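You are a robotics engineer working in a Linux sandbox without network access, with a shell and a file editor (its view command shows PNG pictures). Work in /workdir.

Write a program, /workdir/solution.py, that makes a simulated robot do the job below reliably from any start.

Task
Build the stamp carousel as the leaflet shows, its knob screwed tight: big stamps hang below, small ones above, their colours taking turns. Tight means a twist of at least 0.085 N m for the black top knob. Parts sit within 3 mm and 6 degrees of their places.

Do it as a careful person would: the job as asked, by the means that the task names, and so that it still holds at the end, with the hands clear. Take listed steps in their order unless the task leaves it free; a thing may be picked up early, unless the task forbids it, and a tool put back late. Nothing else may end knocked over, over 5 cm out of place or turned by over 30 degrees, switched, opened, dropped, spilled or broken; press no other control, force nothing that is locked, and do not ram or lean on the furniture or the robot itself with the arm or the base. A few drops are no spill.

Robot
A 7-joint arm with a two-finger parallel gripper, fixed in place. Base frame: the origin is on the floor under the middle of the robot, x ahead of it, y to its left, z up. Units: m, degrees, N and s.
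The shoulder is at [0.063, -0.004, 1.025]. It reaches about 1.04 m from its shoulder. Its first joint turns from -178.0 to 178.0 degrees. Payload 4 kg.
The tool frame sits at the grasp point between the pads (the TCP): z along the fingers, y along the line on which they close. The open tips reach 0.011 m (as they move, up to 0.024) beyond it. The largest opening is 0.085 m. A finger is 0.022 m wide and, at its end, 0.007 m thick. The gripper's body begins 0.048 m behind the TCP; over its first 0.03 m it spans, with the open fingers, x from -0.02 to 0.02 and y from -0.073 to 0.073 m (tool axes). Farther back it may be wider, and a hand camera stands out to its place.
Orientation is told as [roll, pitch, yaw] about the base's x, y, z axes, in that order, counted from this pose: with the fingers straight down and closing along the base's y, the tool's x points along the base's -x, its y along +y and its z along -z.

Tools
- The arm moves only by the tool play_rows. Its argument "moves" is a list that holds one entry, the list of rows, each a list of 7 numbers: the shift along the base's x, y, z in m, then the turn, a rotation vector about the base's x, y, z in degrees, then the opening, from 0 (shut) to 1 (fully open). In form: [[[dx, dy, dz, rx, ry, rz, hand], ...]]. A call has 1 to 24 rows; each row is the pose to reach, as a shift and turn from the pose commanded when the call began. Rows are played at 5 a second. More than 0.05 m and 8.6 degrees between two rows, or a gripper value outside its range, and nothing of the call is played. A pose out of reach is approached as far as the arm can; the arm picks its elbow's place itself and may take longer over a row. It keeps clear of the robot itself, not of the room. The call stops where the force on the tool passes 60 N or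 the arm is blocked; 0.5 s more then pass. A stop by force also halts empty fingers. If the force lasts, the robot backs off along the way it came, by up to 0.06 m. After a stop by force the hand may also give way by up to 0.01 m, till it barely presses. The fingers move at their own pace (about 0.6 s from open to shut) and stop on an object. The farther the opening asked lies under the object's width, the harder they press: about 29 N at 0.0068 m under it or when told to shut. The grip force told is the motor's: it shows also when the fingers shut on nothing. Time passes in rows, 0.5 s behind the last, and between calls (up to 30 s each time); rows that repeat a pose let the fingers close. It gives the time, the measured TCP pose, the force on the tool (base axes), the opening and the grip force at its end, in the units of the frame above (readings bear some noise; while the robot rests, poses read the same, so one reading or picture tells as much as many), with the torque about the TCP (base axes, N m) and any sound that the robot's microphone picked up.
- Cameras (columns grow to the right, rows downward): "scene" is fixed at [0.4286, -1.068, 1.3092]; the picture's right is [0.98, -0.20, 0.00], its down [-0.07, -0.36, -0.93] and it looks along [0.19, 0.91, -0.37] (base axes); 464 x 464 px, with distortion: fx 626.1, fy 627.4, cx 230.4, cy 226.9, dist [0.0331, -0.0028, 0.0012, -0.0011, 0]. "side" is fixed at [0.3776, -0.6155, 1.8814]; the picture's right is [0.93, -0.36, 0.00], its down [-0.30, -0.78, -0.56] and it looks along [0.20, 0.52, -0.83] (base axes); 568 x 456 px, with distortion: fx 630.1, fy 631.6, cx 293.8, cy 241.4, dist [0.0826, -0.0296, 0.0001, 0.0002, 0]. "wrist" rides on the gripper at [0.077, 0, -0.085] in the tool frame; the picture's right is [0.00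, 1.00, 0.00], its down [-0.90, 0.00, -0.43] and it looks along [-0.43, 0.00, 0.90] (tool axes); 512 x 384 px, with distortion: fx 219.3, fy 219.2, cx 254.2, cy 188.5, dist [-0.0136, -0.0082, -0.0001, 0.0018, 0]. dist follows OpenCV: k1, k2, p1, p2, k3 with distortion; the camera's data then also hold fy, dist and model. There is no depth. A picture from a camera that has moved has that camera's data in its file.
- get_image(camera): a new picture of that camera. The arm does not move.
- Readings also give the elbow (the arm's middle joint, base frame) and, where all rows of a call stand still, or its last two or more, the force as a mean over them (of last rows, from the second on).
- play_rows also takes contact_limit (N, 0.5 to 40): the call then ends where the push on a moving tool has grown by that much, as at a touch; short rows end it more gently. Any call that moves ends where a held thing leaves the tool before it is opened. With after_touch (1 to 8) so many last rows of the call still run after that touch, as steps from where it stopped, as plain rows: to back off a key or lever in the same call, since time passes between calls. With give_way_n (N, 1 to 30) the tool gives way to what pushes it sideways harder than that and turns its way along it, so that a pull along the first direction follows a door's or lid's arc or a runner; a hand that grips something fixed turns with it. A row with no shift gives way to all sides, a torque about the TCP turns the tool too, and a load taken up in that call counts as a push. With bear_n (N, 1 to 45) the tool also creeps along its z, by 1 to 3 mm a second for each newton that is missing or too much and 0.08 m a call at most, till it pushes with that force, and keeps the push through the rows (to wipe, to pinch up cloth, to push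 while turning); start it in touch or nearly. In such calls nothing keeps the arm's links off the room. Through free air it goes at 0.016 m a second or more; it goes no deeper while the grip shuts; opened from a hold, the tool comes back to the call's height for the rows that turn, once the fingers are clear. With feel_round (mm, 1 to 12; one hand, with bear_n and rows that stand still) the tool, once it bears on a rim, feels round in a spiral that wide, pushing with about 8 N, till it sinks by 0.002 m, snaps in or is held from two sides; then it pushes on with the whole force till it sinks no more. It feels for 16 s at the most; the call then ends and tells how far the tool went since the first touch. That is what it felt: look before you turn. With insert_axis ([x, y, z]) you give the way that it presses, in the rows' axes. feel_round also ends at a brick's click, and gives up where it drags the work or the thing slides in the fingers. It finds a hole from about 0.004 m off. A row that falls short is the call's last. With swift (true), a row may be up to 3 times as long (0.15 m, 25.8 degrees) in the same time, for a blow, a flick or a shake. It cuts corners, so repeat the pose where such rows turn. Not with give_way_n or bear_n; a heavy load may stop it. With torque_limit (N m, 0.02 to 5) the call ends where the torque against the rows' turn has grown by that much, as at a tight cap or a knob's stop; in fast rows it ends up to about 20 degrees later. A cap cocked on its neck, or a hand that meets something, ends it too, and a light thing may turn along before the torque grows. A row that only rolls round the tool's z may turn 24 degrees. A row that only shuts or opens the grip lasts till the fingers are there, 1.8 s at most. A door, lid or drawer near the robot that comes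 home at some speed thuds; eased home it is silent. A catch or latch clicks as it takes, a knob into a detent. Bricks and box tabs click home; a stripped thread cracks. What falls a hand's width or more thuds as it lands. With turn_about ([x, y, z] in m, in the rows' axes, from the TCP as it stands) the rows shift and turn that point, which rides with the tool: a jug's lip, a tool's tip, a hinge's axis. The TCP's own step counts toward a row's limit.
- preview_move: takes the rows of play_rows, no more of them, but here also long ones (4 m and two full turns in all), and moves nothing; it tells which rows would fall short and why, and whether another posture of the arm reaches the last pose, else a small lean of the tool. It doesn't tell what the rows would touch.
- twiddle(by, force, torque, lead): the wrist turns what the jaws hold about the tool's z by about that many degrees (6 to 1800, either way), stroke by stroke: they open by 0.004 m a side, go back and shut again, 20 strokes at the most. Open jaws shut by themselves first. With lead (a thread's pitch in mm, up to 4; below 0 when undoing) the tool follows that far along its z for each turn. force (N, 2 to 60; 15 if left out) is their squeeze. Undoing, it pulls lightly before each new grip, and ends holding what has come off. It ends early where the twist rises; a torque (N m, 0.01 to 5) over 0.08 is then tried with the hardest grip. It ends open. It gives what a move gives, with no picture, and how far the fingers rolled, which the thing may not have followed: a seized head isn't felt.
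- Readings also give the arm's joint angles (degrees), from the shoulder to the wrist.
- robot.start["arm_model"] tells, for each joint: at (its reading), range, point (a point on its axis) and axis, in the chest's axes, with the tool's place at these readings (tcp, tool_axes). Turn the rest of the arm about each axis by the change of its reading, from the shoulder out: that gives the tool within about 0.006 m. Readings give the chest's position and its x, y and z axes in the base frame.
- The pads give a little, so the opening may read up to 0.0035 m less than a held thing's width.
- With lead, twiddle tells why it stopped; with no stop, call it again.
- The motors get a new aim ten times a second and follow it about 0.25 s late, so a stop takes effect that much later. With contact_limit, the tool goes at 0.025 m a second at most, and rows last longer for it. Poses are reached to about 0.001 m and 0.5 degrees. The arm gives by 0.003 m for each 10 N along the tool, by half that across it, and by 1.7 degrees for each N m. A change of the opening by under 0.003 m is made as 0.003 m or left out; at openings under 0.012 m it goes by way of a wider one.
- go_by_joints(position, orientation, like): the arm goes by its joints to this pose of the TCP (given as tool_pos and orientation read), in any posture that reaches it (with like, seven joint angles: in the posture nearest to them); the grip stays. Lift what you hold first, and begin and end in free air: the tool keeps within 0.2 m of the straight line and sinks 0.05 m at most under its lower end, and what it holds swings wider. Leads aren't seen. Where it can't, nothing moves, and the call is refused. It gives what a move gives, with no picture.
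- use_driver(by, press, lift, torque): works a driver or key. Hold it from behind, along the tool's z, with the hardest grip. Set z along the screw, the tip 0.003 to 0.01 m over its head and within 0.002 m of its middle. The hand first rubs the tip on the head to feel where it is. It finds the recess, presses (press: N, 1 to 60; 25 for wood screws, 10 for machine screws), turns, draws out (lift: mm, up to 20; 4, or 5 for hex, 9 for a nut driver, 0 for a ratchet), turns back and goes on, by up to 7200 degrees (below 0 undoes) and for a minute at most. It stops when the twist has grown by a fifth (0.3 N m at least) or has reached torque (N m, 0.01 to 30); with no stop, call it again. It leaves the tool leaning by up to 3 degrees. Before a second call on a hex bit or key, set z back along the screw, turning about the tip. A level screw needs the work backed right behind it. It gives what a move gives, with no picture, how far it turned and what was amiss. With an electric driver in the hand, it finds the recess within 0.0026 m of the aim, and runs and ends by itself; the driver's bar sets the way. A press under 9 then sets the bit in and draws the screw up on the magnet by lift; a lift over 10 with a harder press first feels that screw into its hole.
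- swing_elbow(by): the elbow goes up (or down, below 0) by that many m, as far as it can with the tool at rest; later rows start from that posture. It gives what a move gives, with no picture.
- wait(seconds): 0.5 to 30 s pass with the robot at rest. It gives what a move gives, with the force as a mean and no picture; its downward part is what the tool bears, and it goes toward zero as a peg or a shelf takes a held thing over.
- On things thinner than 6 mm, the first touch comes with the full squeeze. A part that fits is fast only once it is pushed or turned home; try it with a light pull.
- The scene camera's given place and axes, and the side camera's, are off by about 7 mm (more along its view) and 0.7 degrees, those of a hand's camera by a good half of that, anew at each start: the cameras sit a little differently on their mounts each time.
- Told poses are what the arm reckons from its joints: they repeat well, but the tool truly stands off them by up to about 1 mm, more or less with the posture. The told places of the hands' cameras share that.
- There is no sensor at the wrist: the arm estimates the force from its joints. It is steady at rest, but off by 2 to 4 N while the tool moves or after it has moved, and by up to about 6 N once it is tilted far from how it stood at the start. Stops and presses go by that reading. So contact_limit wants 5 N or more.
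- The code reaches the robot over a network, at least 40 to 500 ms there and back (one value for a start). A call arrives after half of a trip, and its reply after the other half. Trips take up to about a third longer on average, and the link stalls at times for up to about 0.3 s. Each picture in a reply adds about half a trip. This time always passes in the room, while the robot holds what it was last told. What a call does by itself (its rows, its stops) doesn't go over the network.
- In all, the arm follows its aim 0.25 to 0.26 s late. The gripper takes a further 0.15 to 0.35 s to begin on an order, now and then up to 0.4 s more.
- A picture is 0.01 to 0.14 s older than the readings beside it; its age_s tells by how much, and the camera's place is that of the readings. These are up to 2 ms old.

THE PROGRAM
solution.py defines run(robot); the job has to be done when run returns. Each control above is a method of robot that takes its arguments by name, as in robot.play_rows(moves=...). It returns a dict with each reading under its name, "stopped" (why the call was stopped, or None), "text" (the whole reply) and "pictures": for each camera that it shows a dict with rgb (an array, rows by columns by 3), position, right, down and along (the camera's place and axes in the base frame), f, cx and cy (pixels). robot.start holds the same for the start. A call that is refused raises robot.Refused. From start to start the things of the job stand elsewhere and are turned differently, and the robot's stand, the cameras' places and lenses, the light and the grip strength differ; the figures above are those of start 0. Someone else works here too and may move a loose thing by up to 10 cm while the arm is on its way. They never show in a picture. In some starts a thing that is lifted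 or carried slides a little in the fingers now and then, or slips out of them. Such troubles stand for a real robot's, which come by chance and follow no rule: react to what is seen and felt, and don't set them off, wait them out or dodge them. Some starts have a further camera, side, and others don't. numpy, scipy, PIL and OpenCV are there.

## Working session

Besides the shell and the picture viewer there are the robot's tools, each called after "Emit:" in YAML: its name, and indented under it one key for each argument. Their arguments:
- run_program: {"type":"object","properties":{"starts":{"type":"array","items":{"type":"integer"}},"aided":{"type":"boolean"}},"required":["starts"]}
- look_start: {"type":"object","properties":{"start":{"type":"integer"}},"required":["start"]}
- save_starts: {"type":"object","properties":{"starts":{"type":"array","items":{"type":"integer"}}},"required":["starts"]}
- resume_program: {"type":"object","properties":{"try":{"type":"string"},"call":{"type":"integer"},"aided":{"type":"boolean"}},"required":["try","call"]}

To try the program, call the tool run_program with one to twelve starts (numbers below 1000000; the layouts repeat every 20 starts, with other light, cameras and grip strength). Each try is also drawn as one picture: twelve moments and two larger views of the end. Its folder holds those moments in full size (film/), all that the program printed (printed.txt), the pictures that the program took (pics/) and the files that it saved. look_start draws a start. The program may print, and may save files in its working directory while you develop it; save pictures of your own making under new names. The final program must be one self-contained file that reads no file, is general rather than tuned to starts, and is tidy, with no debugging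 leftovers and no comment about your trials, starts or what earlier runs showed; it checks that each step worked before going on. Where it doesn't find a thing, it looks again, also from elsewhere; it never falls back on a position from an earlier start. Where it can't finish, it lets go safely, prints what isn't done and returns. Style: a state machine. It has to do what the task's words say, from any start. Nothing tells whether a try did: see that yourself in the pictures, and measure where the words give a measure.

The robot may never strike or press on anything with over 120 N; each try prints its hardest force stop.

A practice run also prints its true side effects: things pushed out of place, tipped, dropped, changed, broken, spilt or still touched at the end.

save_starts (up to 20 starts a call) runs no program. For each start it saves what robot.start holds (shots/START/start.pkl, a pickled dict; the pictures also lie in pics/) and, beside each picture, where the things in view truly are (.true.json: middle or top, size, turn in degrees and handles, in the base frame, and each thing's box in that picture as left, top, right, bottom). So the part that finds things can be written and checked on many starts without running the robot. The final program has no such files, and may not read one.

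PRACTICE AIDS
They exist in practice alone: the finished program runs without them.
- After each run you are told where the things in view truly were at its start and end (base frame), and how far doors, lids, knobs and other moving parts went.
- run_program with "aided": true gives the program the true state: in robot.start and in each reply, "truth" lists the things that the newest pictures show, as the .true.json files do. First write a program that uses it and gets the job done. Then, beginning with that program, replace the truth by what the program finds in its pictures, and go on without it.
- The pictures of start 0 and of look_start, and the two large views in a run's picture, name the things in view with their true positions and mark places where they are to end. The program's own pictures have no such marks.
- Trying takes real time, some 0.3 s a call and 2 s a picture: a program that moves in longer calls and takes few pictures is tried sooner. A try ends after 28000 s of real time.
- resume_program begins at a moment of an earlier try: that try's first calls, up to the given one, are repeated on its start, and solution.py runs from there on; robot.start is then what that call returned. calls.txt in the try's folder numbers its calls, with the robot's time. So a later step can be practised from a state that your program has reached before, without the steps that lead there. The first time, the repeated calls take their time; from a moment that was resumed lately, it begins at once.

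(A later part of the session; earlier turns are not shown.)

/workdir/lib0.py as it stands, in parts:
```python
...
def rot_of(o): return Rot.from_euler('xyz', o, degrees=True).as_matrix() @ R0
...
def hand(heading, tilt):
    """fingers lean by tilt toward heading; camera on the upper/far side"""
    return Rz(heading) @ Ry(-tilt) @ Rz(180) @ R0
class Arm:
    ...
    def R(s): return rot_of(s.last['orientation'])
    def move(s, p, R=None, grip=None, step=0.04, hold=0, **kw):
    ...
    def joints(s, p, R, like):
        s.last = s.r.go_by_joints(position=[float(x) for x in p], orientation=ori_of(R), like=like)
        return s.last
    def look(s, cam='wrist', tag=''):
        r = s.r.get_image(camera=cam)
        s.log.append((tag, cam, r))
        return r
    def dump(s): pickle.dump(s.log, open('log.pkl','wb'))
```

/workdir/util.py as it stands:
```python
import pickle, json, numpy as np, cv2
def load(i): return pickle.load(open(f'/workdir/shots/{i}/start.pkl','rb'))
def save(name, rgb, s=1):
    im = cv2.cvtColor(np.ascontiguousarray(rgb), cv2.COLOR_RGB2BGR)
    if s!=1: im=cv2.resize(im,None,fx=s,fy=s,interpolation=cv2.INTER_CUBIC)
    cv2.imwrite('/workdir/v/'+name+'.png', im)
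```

View /workdir/v/leaf.png

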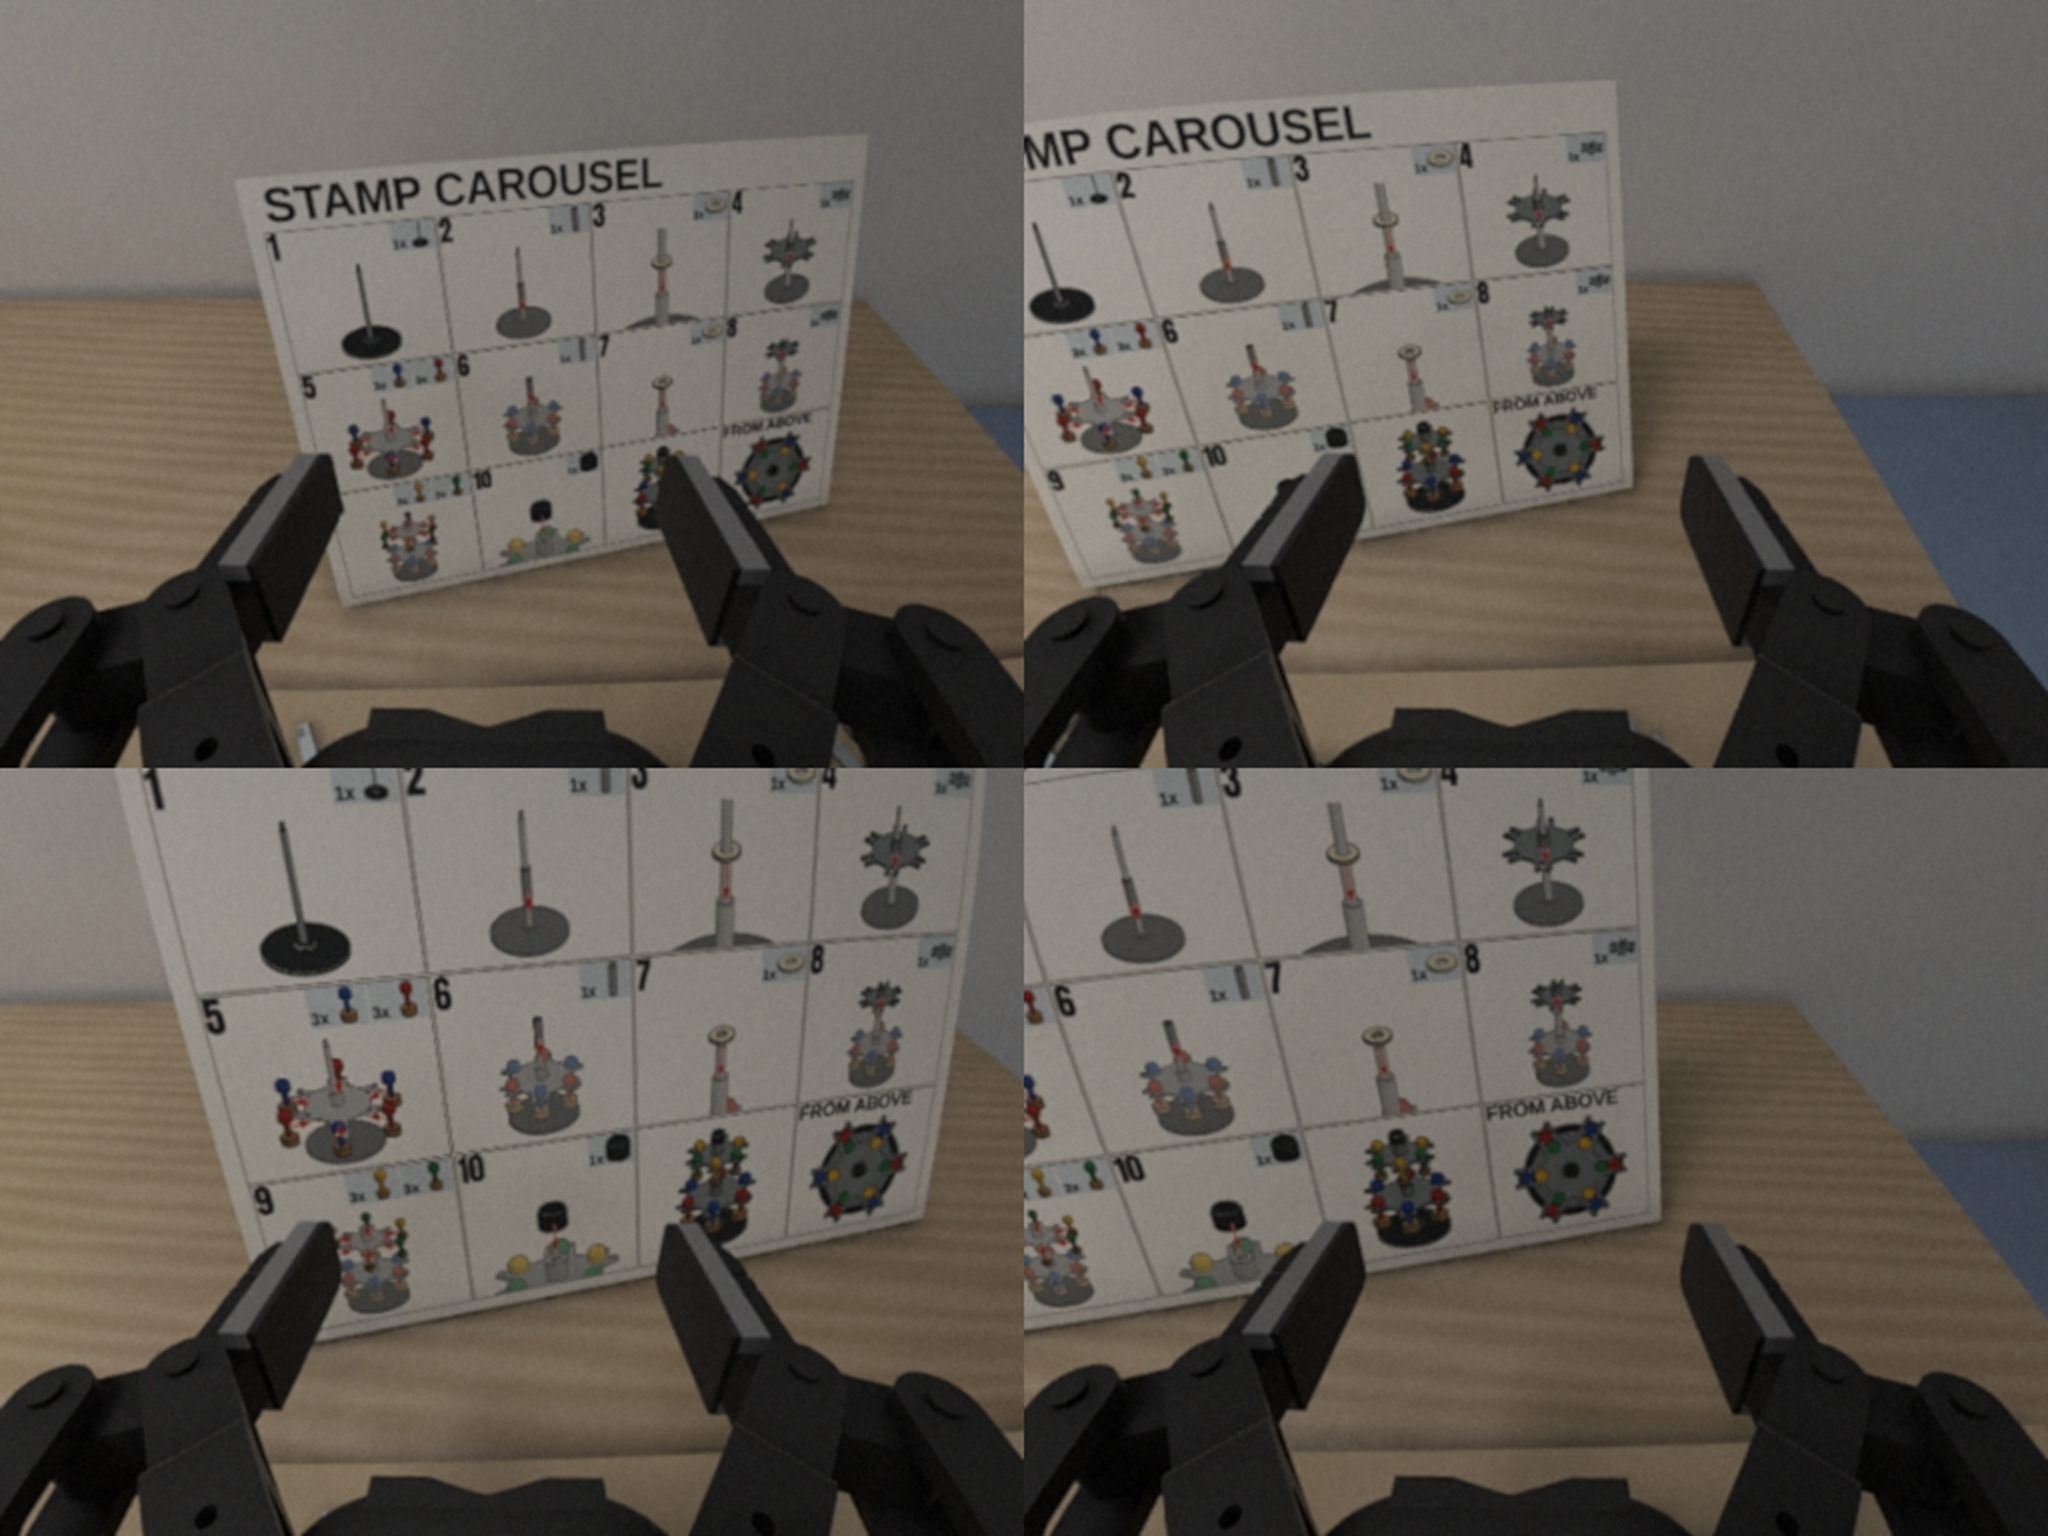

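View /workdir/v/p1.png

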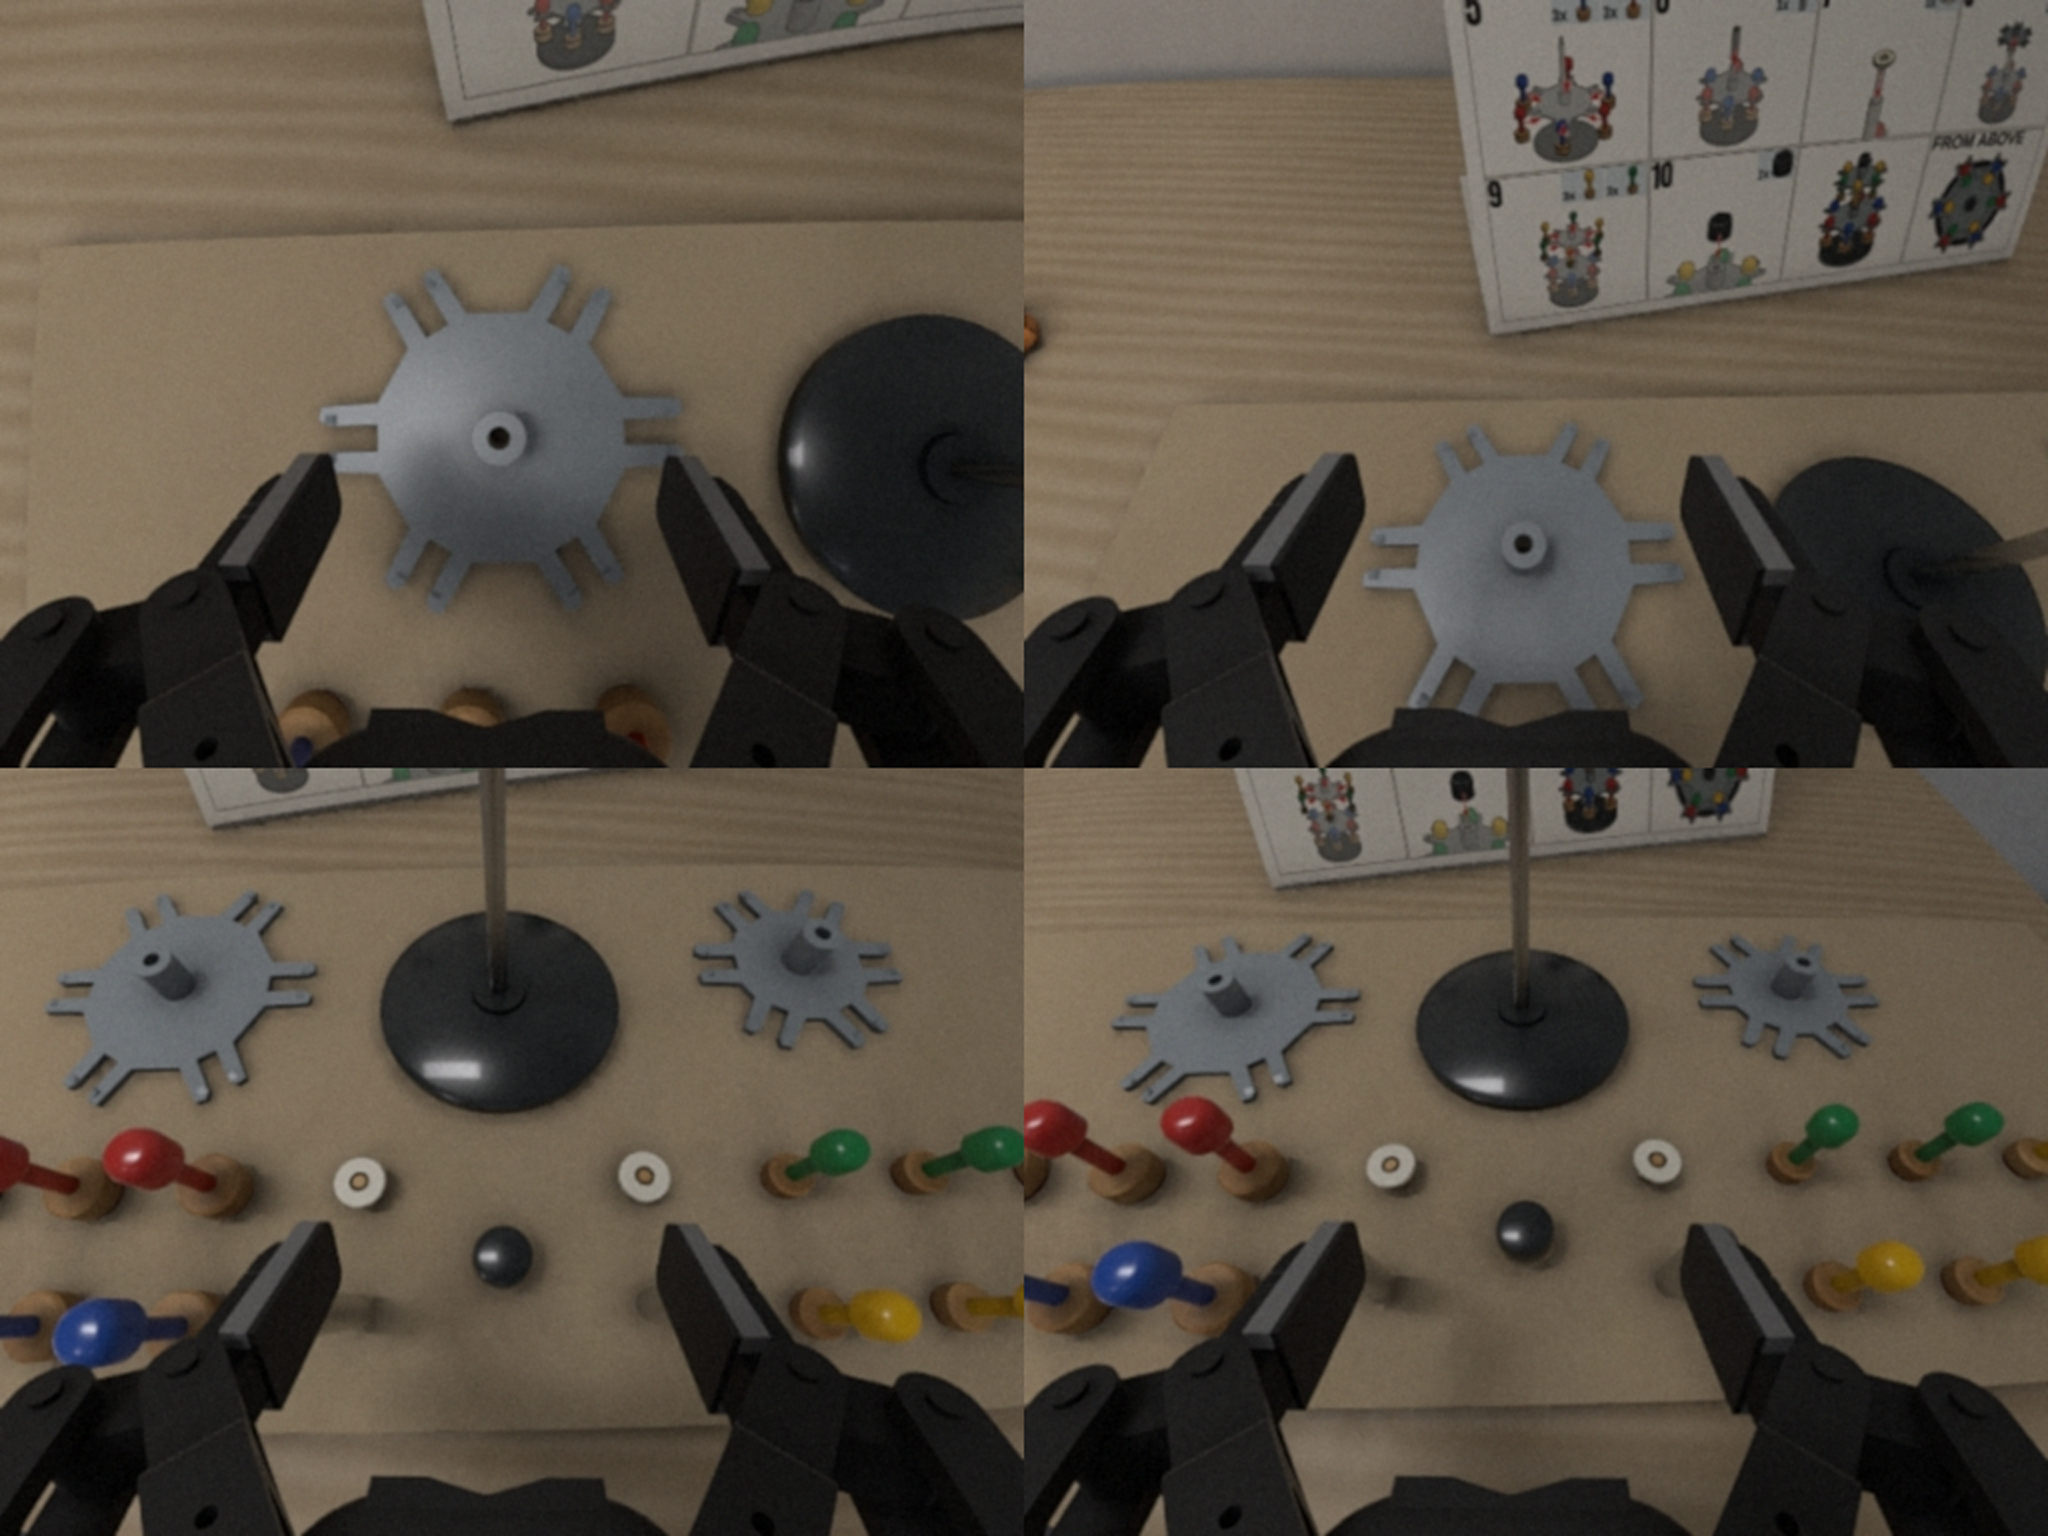

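View /workdir/v/p2.png

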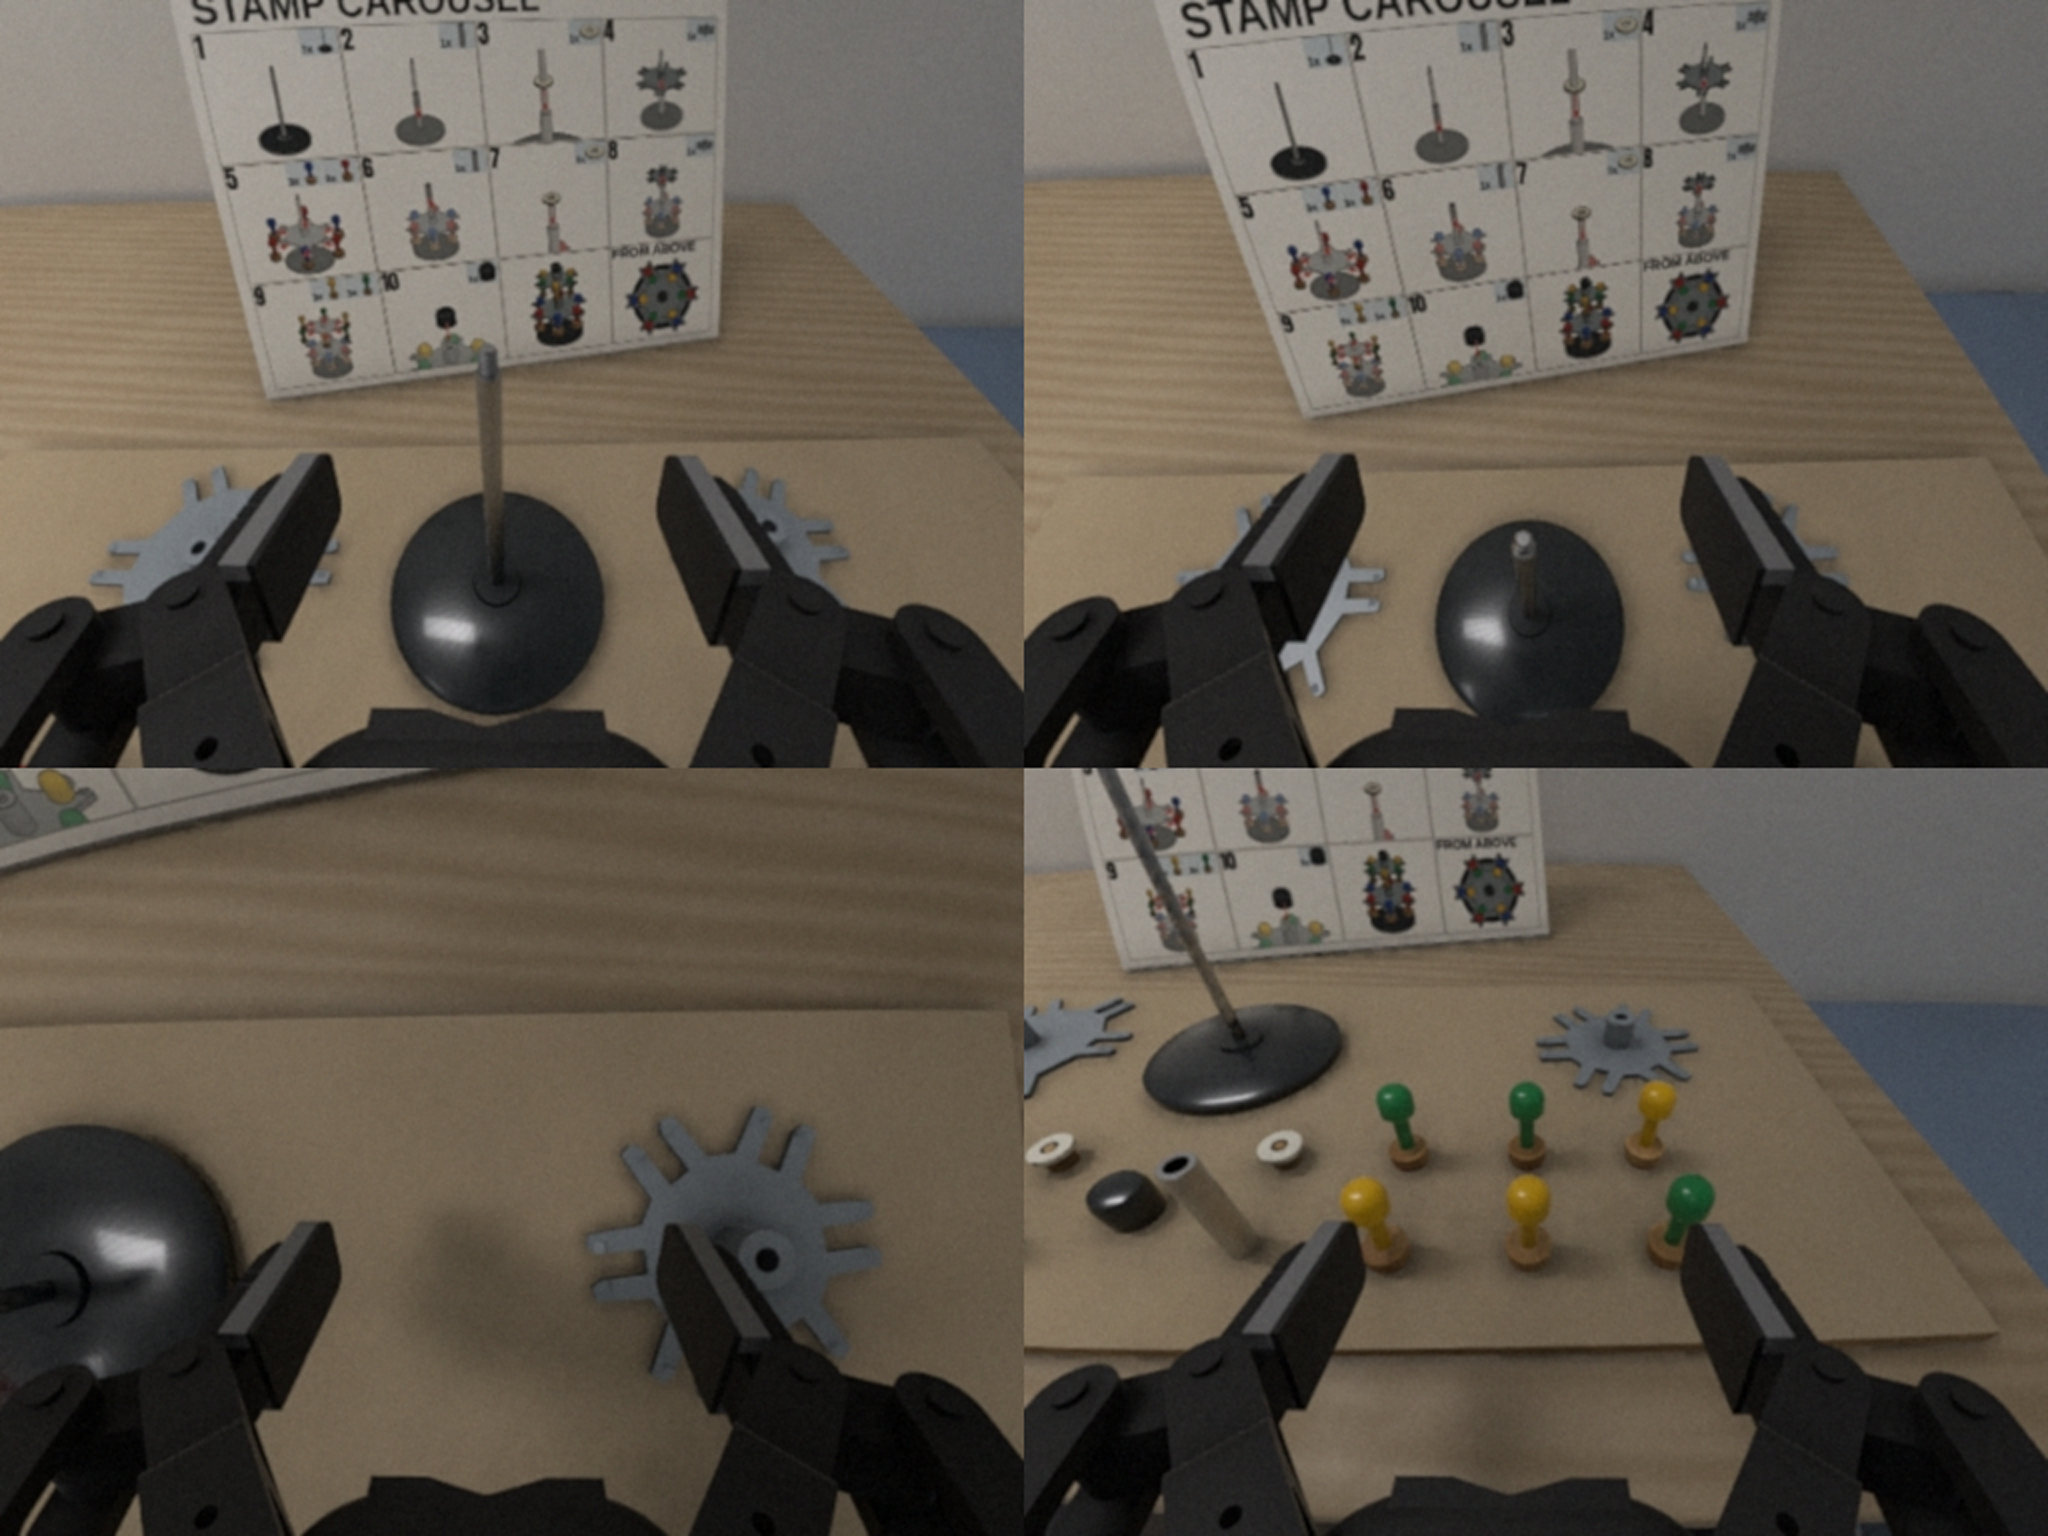

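```bash
cd /workdir
python3 -c "
from util import *
from lib0 import *
L=pickle.load(open('runs/003_start0/log.pkl','rb'))
D={(t,c):r['pictures'][c] for t,c,r in L}
g=lambda t,c='wrist':D[t,c]['rgb']
s=load(0); p=s['pictures']['wrist']; R=rot_of(s['orientation']); print(R.T@(p['position']-s['tool_pos']), (R.T@np.array([p['right'],p['down'],p['along']]).T).round(4))
p=D['home','wrist']; R=rot_of([0.1, 25.1, -179.9]); print(R.T@(p['position']-[0.5502, 0.02, 1.0496]), (R.T@np.array([p['right'],p['down'],p['along']]).T).round(4))
print([ (t,r['pictures'][c]['age_s']) for t,c,r in L][:5])
# overlay tool-frame grid on start pictures that see the hand from its side
def proj(p,X):
    Rm=np.array([p['right'],p['down'],p['along']]); K=np.array([[p['f'],0,p['cx']],[0,p['fy'],p['cy']],[0,0,1]])
    return cv2.projectPoints((X-p['position'])@Rm.T,np.zeros(3),np.zeros(3),K,p['dist'])[0][:,0]
out=[]
for i,c in ((5,'scene'),(14,'scene'),(2,'scene')):
    s=load(i); p=s['pictures'][c]; R=rot_of(s['orientation'])
    xs=np.arange(-0.09,0.125,0.0003); zs=np.arange(-0.22,0.04,0.0003)
    X=np.array(s['tool_pos'])+xs[None,:,None]*R[:,0]+zs[:,None,None]*R[:,2]
    uv=proj(p,X.reshape(-1,3)).reshape(len(zs),len(xs),2).astype('f4')
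    im=cv2.remap((255*(p['rgb']/255)**0.6).astype('u1'),uv[...,0],uv[...,1],cv2.INTER_CUBIC)
    for v in np.arange(-0.08,0.121,0.02):
        k=int((v-xs[0])/0.0003); im[::4,k]=(255,255,0); cv2.putText(im,str(round(v*1000)),(k,12),0,0.4,(255,0,0))
    for v in np.arange(-0.2,0.03,0.02):
        k=int((v-zs[0])/0.0003); im[k,::4]=(255,255,0); cv2.putText(im,str(round(v*1000)),(0,k),0,0.4,(255,0,0))
    out.append(im)
save('hand',np.hstack(out),0.9)
"
```

```text
[ 0.07650128 -0.00066648 -0.0849    ] [[-0.0018 -0.9027 -0.4303]
 [ 1.     -0.0026  0.0011]
 [-0.0022 -0.4303  0.9027]]
[ 0.0770998   0.00060719 -0.08491179] [[-1.000e-03 -9.026e-01 -4.306e-01]
 [ 1.000e+00 -5.000e-04 -1.400e-03]
 [ 1.100e-03 -4.305e-01  9.026e-01]]
[('home', 0.034), ('', 0.048), ('', 0.039), ('top', 0.039), ('leaf0', 0.052)]
```

View /workdir/v/hand.png

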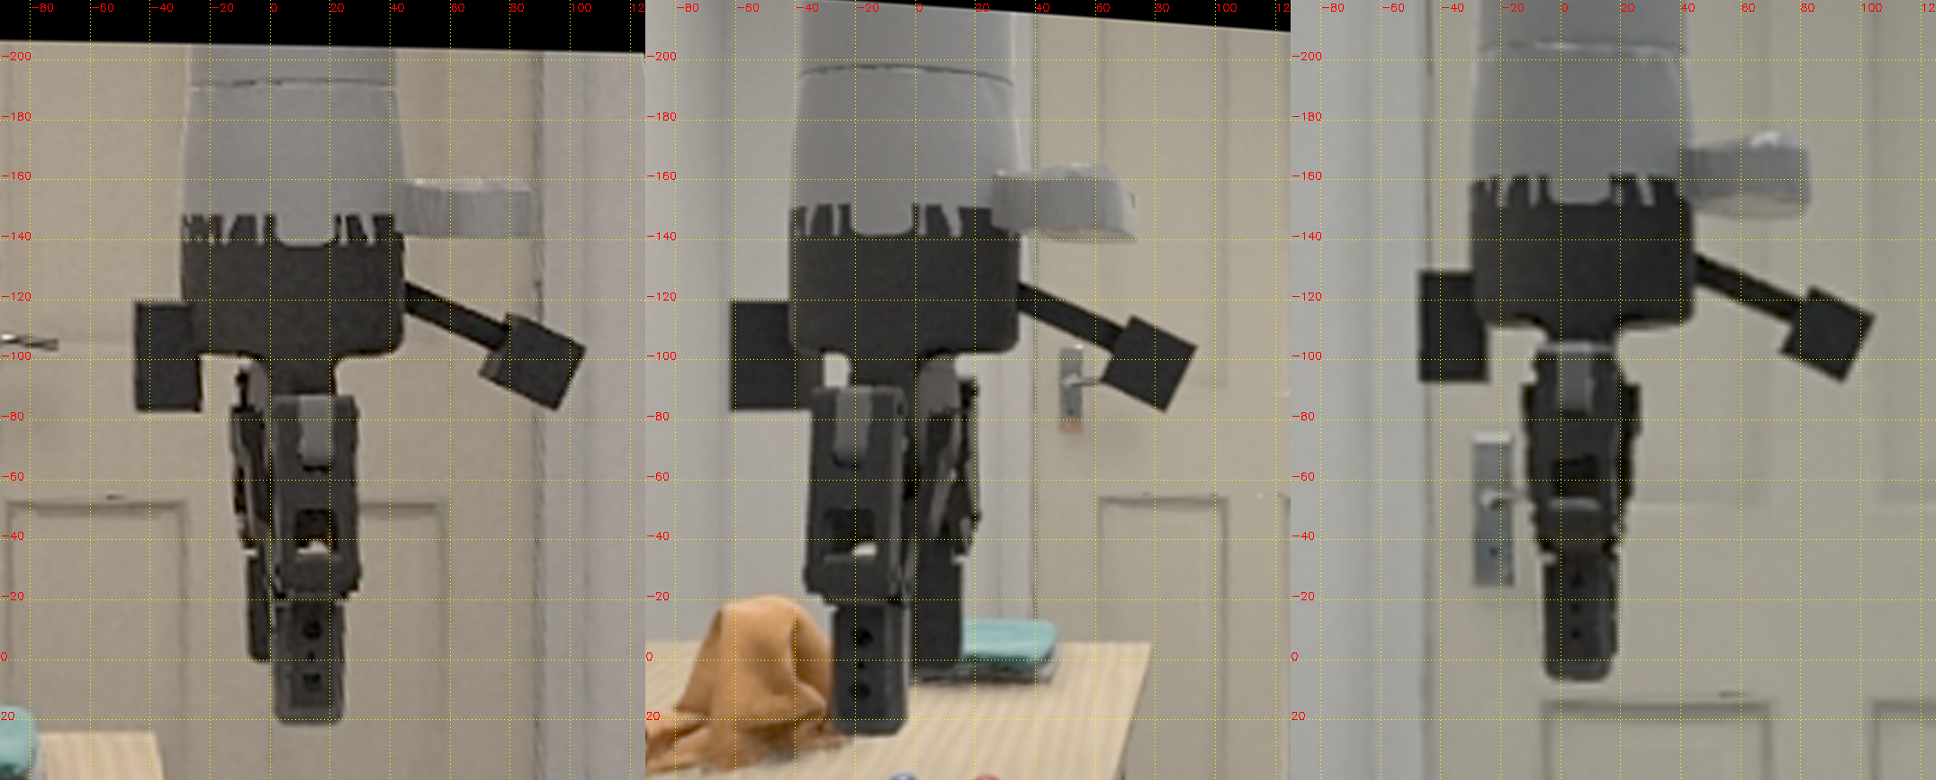

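```bash
cd /workdir
sed -i 's/s.log.append((tag, cam, r))/s.log.append((tag, cam, r["pictures"][cam], {k:v for k,v in s.last.items() if k not in ("pictures","text")}, r.get("truth")))/' lib0.py
cat > exp2.py <<'EOF'
def run(robot):
    a = Arm(robot)
    r=a.move([a.p[0], a.p[1], 1.08])
    r=a.joints([0.55,0.02,1.05], hand(0,25), [0,10,0,100,0,50,0])
    a.look(tag='home')
    def at(p,R,tag,cams=('wrist',),grip=None):
        r=a.move(p,R,hold=2,grip=grip)
        print(tag, np.round(a.p-p,4), np.round(Rot.from_matrix(R@a.R.T).as_rotvec(degrees=True),2), r['joint angles'], r['force'], r['grip_width'], r['time_s'])
        for c in cams: a.look(c,tag)
    at([0.58,0.02,0.92],hand(0,25),'c0')
    at([0.58,0.16,0.88],hand(0,25),'c1')
    at([0.60,0.20,0.86],hand(-70,35),'c2')
    at([0.60,0.10,0.86],hand(-90,55),'c3')
    at([0.60,0.03,0.85],hand(-60,10),'c4')
    at([0.60,0.02,0.85],hand(0,0),'c5')
    at([0.60,-0.02,0.85],hand(70,15),'c6')
    at([0.60,-0.06,0.85],hand(90,55),'c7')
    at([0.58,-0.16,0.85],hand(40,35),'c8')
    at([0.58,-0.16,0.83],hand(0,30),'c9')
    at([0.60,-0.32,0.86],hand(40,50),'x',())
    at([0.60,-0.30,0.80],hand(80,72),'smallside')
    at([0.60,-0.30,0.88],hand(40,50),'x',())
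    at([0.60,-0.32,0.86],hand(0,30),'g85')
    for g in (0.7,0.5,0.35,0.25,0.16,0.0):
        a.move(a.p,grip=g); at([0.60,-0.32,0.86],hand(0,30),'g%.2f'%g)
    a.move(a.p,grip=1)
    at([0.60,0.0,0.86],hand(0,45),'x',())
    at([0.60,0.02,0.80],hand(0,45),'knob')
    at([0.60,0.02,0.87],hand(0,45),'x',())
    at([0.60,0.36,0.87],hand(-30,45),'x',())
    at([0.59,0.34,0.805],hand(-80,72),'bigside')
    at([0.60,0.36,0.87],hand(-30,45),'x',())
    at([0.73,0.2,0.86],hand(0,25),'x',())
    at([0.715,0.198,0.795],hand(0,25),'bigwheel')
    at([0.715,0.198,0.86],hand(0,25),'x',())
    at([0.64,0.02,0.90],hand(0,45),'x',())
    at([0.70,0.023,0.895],hand(0,60),'rodA')
    at([0.70,0.023,0.875],hand(0,80),'rodB')
    at([0.70,0.023,0.95],hand(0,42),'rodC')
    at([0.722,0.023,0.92],hand(0,42),'rodD')
    at([0.70,0.023,1.0],hand(0,42),'x',())
    at([0.80,-0.14,0.98],hand(0,60),'x',())
    at([0.85,-0.14,0.80],hand(0,70),'leafA')
    at([0.875,-0.14,0.775],hand(0,60),'leafB')
    at([0.82,-0.14,0.84],hand(0,70),'x',())
    at([0.75,-0.14,0.86],hand(0,25),'x',())
    at([0.73,-0.141,0.795],hand(0,25),'smallwheel')
    at([0.65,-0.141,0.9],hand(0,25),'x',())
    a.dump()
EOF
cat lib0.py exp2.py > solution.py
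```

```text
(no output)
```

Emit:
run_program:
  starts: [0]
  aided: true

```text
start 0: the program ran to its end; ended at 112 s after 80 calls; force stops 0; side effects: none; picture: runs/004_start0/film.png
truly, at the start (base frame, m): carousel foot middle [0.722, 0.023, 0.841], turned -89.0 degrees; steel sleeve middle [0.57, 0.081, 0.772], turned -89.0 degrees; white washer middle [0.623, 0.082, 0.754], turned -89.0 degrees; big stamp wheel middle [0.734, 0.198, 0.756], turned -89.0 degrees; big red stamp middle [0.622, 0.148, 0.773], turned -89.0 degrees; big blue stamp middle [0.564, 0.147, 0.773], turned -89.0 degrees; big red stamp middle [0.62, 0.21, 0.773], turned -89.0 degrees; big blue stamp middle [0.562, 0.209, 0.773], turned -89.0 degrees; big red stamp middle [0.56, 0.271, 0.773], turned -89.0 degrees; big blue stamp middle [0.618, 0.272, 0.773], turned -89.0 degrees; steel sleeve middle [0.573, -0.043, 0.772], turned -89.0 degrees; white washer middle [0.626, -0.041, 0.754], turned -89.0 degrees; small stamp wheel middle [0.751, -0.141, 0.756], turned -89.0 degrees; small green stamp middle [0.628, -0.107, 0.768], turned -89.0 degrees; small yellow stamp middle [0.57, -0.109, 0.768], turned -89.0 degrees; small green stamp middle [0.63, -0.169, 0.768], turned -89.0 degrees
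truly, at the end (base frame, m): carousel foot middle [0.722, 0.023, 0.841], turned -89.0 degrees; steel sleeve middle [0.57, 0.081, 0.772], turned -89.0 degrees; white washer middle [0.623, 0.082, 0.754], turned -89.0 degrees; big stamp wheel middle [0.734, 0.198, 0.756], turned -89.0 degrees; big red stamp middle [0.622, 0.148, 0.773], turned -89.0 degrees; big blue stamp middle [0.564, 0.147, 0.773], turned -89.0 degrees; big red stamp middle [0.62, 0.21, 0.773], turned -89.0 degrees; big blue stamp middle [0.562, 0.209, 0.773], turned -89.0 degrees; big red stamp middle [0.56, 0.271, 0.773], turned -89.0 degrees; big blue stamp middle [0.618, 0.272, 0.773], turned -89.0 degrees; steel sleeve middle [0.573, -0.043, 0.772], turned -89.0 degrees; white washer middle [0.626, -0.041, 0.754], turned -89.0 degrees; small stamp wheel middle [0.709, -0.21, 0.756], turned -91.0 degrees; small green stamp middle [0.628, -0.107, 0.768], turned -89.0 degrees; small yellow stamp middle [0.57, -0.109, 0.768], turned -89.0 degrees; small green stamp middle [0.63, -0.169, 0.768], turned -89.0 degrees
4 0.     0.001 ] [ 0.14 -0.1  -0.06] [-22.7, 36.8, -35.8, 128.4, -37.3, -33.4, 42.6] [-0.5, -1.4, -0.8] 0.0853 70.8
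x [ 0.0001  0.0004 -0.0005] [ 0.02 -0.24  0.14] [36.9, 58.0, -33.4, 73.2, -102.7, -77.8, 57.3] [1.5, 0.8, 1.0] 0.0853 73.7
bigside [0.0025 0.0055 0.0198] [ -6.97  -4.85 -14.98] [54.5, 93.9, -18.1, 3.6, -104.7, -114.4, 70.7] [2.4, 2.8, -0.3] 0.0853 76.0
x [0.0003 0.     0.    ] [0.05 0.09 0.2 ] [38.5, 57.1, -29.9, 73.4, -104.7, -75.8, 57.4] [1.9, -0.5, -1.4] 0.0853 78.9
x [ 0.0001 -0.0003  0.    ] [-0.27  0.1  -0.03] [-6.5, 62.3, -60.8, 74.1, -102.8, -60.0, 115.8] [-2.9, 0.4, -0.3] 0.0853 81.3
bigwheel [-0.0004  0.0001  0.0005] [0.27 0.   0.03] [-5.9, 65.4, -56.1, 79.8, -97.0, -54.4, 107.8] [0.2, -0.6, -0.2] 0.0853 82.8
x [ 0.0006  0.0008 -0.0007] [-0.18 -0.1  -0.08] [-7.0, 60.6, -59.8, 77.3, -103.5, -58.9, 113.9] [-0.2, -1.9, 0.5] 0.0853 84.6
x [-0.001  -0.0001  0.    ] [0.14 0.2  0.04] [-37.1, 46.7, -61.1, 120.0, -59.6, -42.5, 74.7] [-1.1, 0.5, -1.1] 0.0853 86.7
rodA [ 0.0009 -0.0003  0.0004] [ 0.15 -0.4  -0.04] [-35.6, 61.0, -62.1, 119.3, -32.4, -58.2, 63.6] [-1.0, -2.0, 0.1] 0.0853 88.3
rodB [ 0.0001 -0.0002 -0.0004] [-0.09  0.3  -0.29] [-33.5, 79.0, -52.7, 124.2, 4.4, -85.0, 53.4] [1.1, -1.4, 1.0] 0.0853 90.3
rodC [ 0.     -0.0004  0.0001] [-0.07  0.    0.13] [-33.2, 43.0, -58.5, 102.7, -88.3, -36.2, 103.2] [0.4, -2.0, -0.9] 0.0853 93.4
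rodD [-0.0006  0.0007 -0.0005] [-0.07  0.    0.13] [-30.2, 47.3, -55.1, 100.4, -83.2, -35.6, 100.0] [0.4, -1.4, 0.7] 0.0853 95.0
x [0.     0.0002 0.0001] [-0.07  0.    0.13] [-35.7, 39.8, -63.3, 98.6, -99.8, -39.3, 114.5] [0.1, -0.8, 0.7] 0.0853 97.0
x [ 0.0002 -0.0007  0.0006] [0.3  0.1  0.02] [-49.6, 55.7, -60.9, 93.3, -53.1, -23.5, 94.4] [-0.8, -0.8, 1.0] 0.0853 99.1
leafA [ 0.0001  0.0002 -0.0005] [ 0.04 -0.3  -0.21] [-49.5, 93.5, -70.8, 86.9, -5.6, -36.0, 84.8] [1.6, 0.0, -0.3] 0.0853 101.2
leafB [-0.0001 -0.0001 -0.0001] [-0.2   0.2  -0.15] [-42.2, 85.1, -60.9, 77.3, -25.4, -27.0, 88.1] [-0.5, 0.0, 1.2] 0.0853 103.0
x [-0.0007 -0.0003  0.0005] [0.27 0.   0.15] [-52.5, 88.0, -70.4, 95.2, -8.2, -39.9, 83.2] [1.7, -1.6, -0.7] 0.0853 104.9
x [0.0006 0.0008 0.0001] [-0.18  0.    0.02] [1.5, 50.0, 30.4, 75.4, -46.2, 41.8, 44.9] [-0.4, -1.4, -0.6] 0.0853 108.1
smallwheel [ 0.0004 -0.0004 -0.0004] [0.36 0.   0.07] [-1.4, 52.6, 24.0, 82.6, -50.6, 31.2, 53.0] [-1.1, 1.6, -0.4] 0.0853 109.8
x [-0.0002  0.0005  0.0004] [-0.18  0.    0.12] [1.7, 35.6, 29.5, 95.4, -45.3, 36.3, 52.9] [0.4, -1.1, -0.2] 0.0853 112.0
```

```bash
cd /workdir; cat runs/004_start0/printed.txt | cut -c1-200 | head -24; python3 -c "
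from util import *
L=pickle.load(open('runs/004_start0/log.pkl','rb'))
D={t:p for t,c,p,r,tr in L}
def g(t,box=None,s=1):
    im=(255*(D[t]['rgb']/255)**0.75).astype('u1')
    if box: im=im[box[1]:box[1]+box[3],box[0]:box[0]+box[2]]
    return cv2.resize(im,None,fx=s,fy=s,interpolation=cv2.INTER_CUBIC)
tags=['smallside','knob','bigside','bigwheel','rodA','rodB','rodC','rodD','leafA','leafB','smallwheel','g0.25']
save('q',np.vstack([np.hstack([g(t) for t in tags[r*3:r*3+3]]) for r in range(4)]))
"
```

```text
c0 [-0.0007  0.0004  0.0004] [ 0.09 -0.1   0.04] [1.9, 22.2, -1.3, 110.5, 4.8, 22.5, -7.1] [-1.4, -0.4, -1.6] 0.0853 11.1
c1 [ 0.0011  0.0001 -0.0003] [-0.18  0.    0.22] [29.8, 29.6, 11.0, 107.8, 9.8, 19.8, -30.1] [-0.3, -0.7, -0.4] 0.0853 13.3
c2 [-0.0004 -0.0007  0.0006] [ 0.16  0.15 -0.26] [57.9, 58.4, 44.4, 70.3, -2.0, 66.4, -97.6] [0.6, 1.2, 2.4] 0.0853 16.5
c3 [ 0.      0.0008 -0.0005] [-0.1  -0.23  0.13] [52.7, 72.2, 52.3, 58.6, 1.5, 84.3, -109.9] [2.7, 2.1, 0.3] 0.0853 18.7
c4 [-0.0007 -0.0003  0.0002] [0.04 0.14 0.08] [23.9, 41.4, 26.1, 88.8, -10.5, 48.7, -58.0] [-3.5, 1.6, -0.6] 0.0853 21.4
c5 [ 0.0002 -0.0001  0.    ] [-0.1 -0.2 -0.1] [4.1, 42.1, 3.7, 82.3, -3.1, 55.9, 0.5] [-2.8, 1.5, -1.0] 0.0853 24.4
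c6 [ 0.     -0.0004  0.    ] [-0.03  0.22  0.25] [-25.6, 43.6, -25.4, 87.2, 3.4, 48.4, 74.9] [-3.6, -0.3, -1.2] 0.0853 27.6
c7 [-0.0001  0.0004  0.0004] [ 0.1  -0.11 -0.36] [-48.5, 71.5, -46.1, 62.9, -7.0, 77.8, 113.4] [-3.7, 0.0, -1.2] 0.0853 30.2
c8 [ 0.0006  0.0003 -0.0006] [0.06 0.05 0.06] [-57.7, 46.3, -35.5, 99.4, -17.1, 30.6, 87.8] [-2.6, -1.0, 0.2] 0.0853 33.0
c9 [-0.0002 -0.0002  0.0003] [0.09 0.1  0.05] [-36.1, 36.5, -17.4, 114.6, -34.0, 2.9, 58.0] [0.3, 1.6, 1.3] 0.0853 35.6
x [ 0.     -0.0009 -0.0007] [-0.05 -0.04  0.02] [-74.8, 66.7, -48.8, 71.8, -8.0, 52.0, 95.2] [-1.4, -0.3, 0.9] 0.0853 38.2
smallside [ 0.0001 -0.0038  0.0141] [ 4.47 -2.54  9.21] [-53.4, 96.5, -52.8, 5.1, -6.3, 113.5, 110.9] [-6.0, -3.9, 0.1] 0.0853 40.4
x [-0.0004 -0.0005 -0.0001] [ 0.  -0.  -0.3] [-74.4, 63.0, -47.9, 75.4, -11.1, 50.7, 95.5] [-1.2, -2.5, 1.2] 0.0853 43.2
g85 [0.0004 0.0003 0.0008] [ 0.09 -0.1   0.15] [-51.2, 42.2, -18.6, 92.5, -15.3, 24.0, 52.5] [0.0, 0.5, -1.6] 0.0853 45.5
g0.70 [ 0.0004 -0.0007 -0.0006] [-0.  -0.1  0.1] [-51.3, 42.4, -18.7, 92.5, -15.3, 23.9, 52.6] [1.1, 0.8, -0.7] 0.0601 48.5
g0.50 [-0.0006  0.0004  0.0005] [-0.  -0.1  0.1] [-51.3, 42.2, -18.7, 92.7, -15.3, 23.9, 52.6] [1.6, 0.1, -1.9] 0.0425 51.4
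g0.35 [ 0.0003  0.0003 -0.0006] [-0.  -0.1  0.1] [-51.2, 42.4, -18.7, 92.6, -15.3, 23.8, 52.5] [1.2, 0.4, -1.4] 0.0299 54.2
g0.25 [ 0.0001 -0.0007  0.0003] [ 0.  -0.1 -0.4] [-51.6, 42.4, -18.9, 92.2, -15.2, 24.3, 53.0] [0.4, 0.2, -2.5] 0.0212 57.1
g0.16 [0.0003 0.     0.0006] [-0.  -0.1  0.1] [-51.3, 42.3, -18.7, 92.5, -15.3, 23.9, 52.5] [0.5, -0.3, -2.1] 0.0133 60.0
g0.00 [-0.0008  0.0002 -0.0006] [-0.  -0.1  0.1] [-51.4, 42.3, -18.8, 92.8, -15.3, 23.7, 52.7] [0.8, 0.2, -2.4] 0.0 62.8
x [-0.0002 -0.0004 -0.0005] [-0.14  0.    0.26] [-26.5, 39.1, -36.4, 129.1, -32.3, -34.4, 41.1] [-1.0, -0.8, -0.3] 0.0853 67.5
knob [-0.0001  0.0002  0.0001] [-0.14  0.2  -0.34] [-22.1, 50.4, -35.1, 130.0, -26.8, -46.7, 37.3] [0.1, -1.5, 1.9] 0.0853 69.0
x [0.0004 0.     0.001 ] [ 0.14 -0.1  -0.06] [-22.7, 36.8, -35.8, 128.4, -37.3, -33.4, 42.6] [-0.5, -1.4, -0.8] 0.0853 70.8
x [ 0.0001  0.0004 -0.0005] [ 0.02 -0.24  0.14] [36.9, 58.0, -33.4, 73.2, -102.7, -77.8, 57.3] [1.5, 0.8, 1.0] 0.0853 73.7
```

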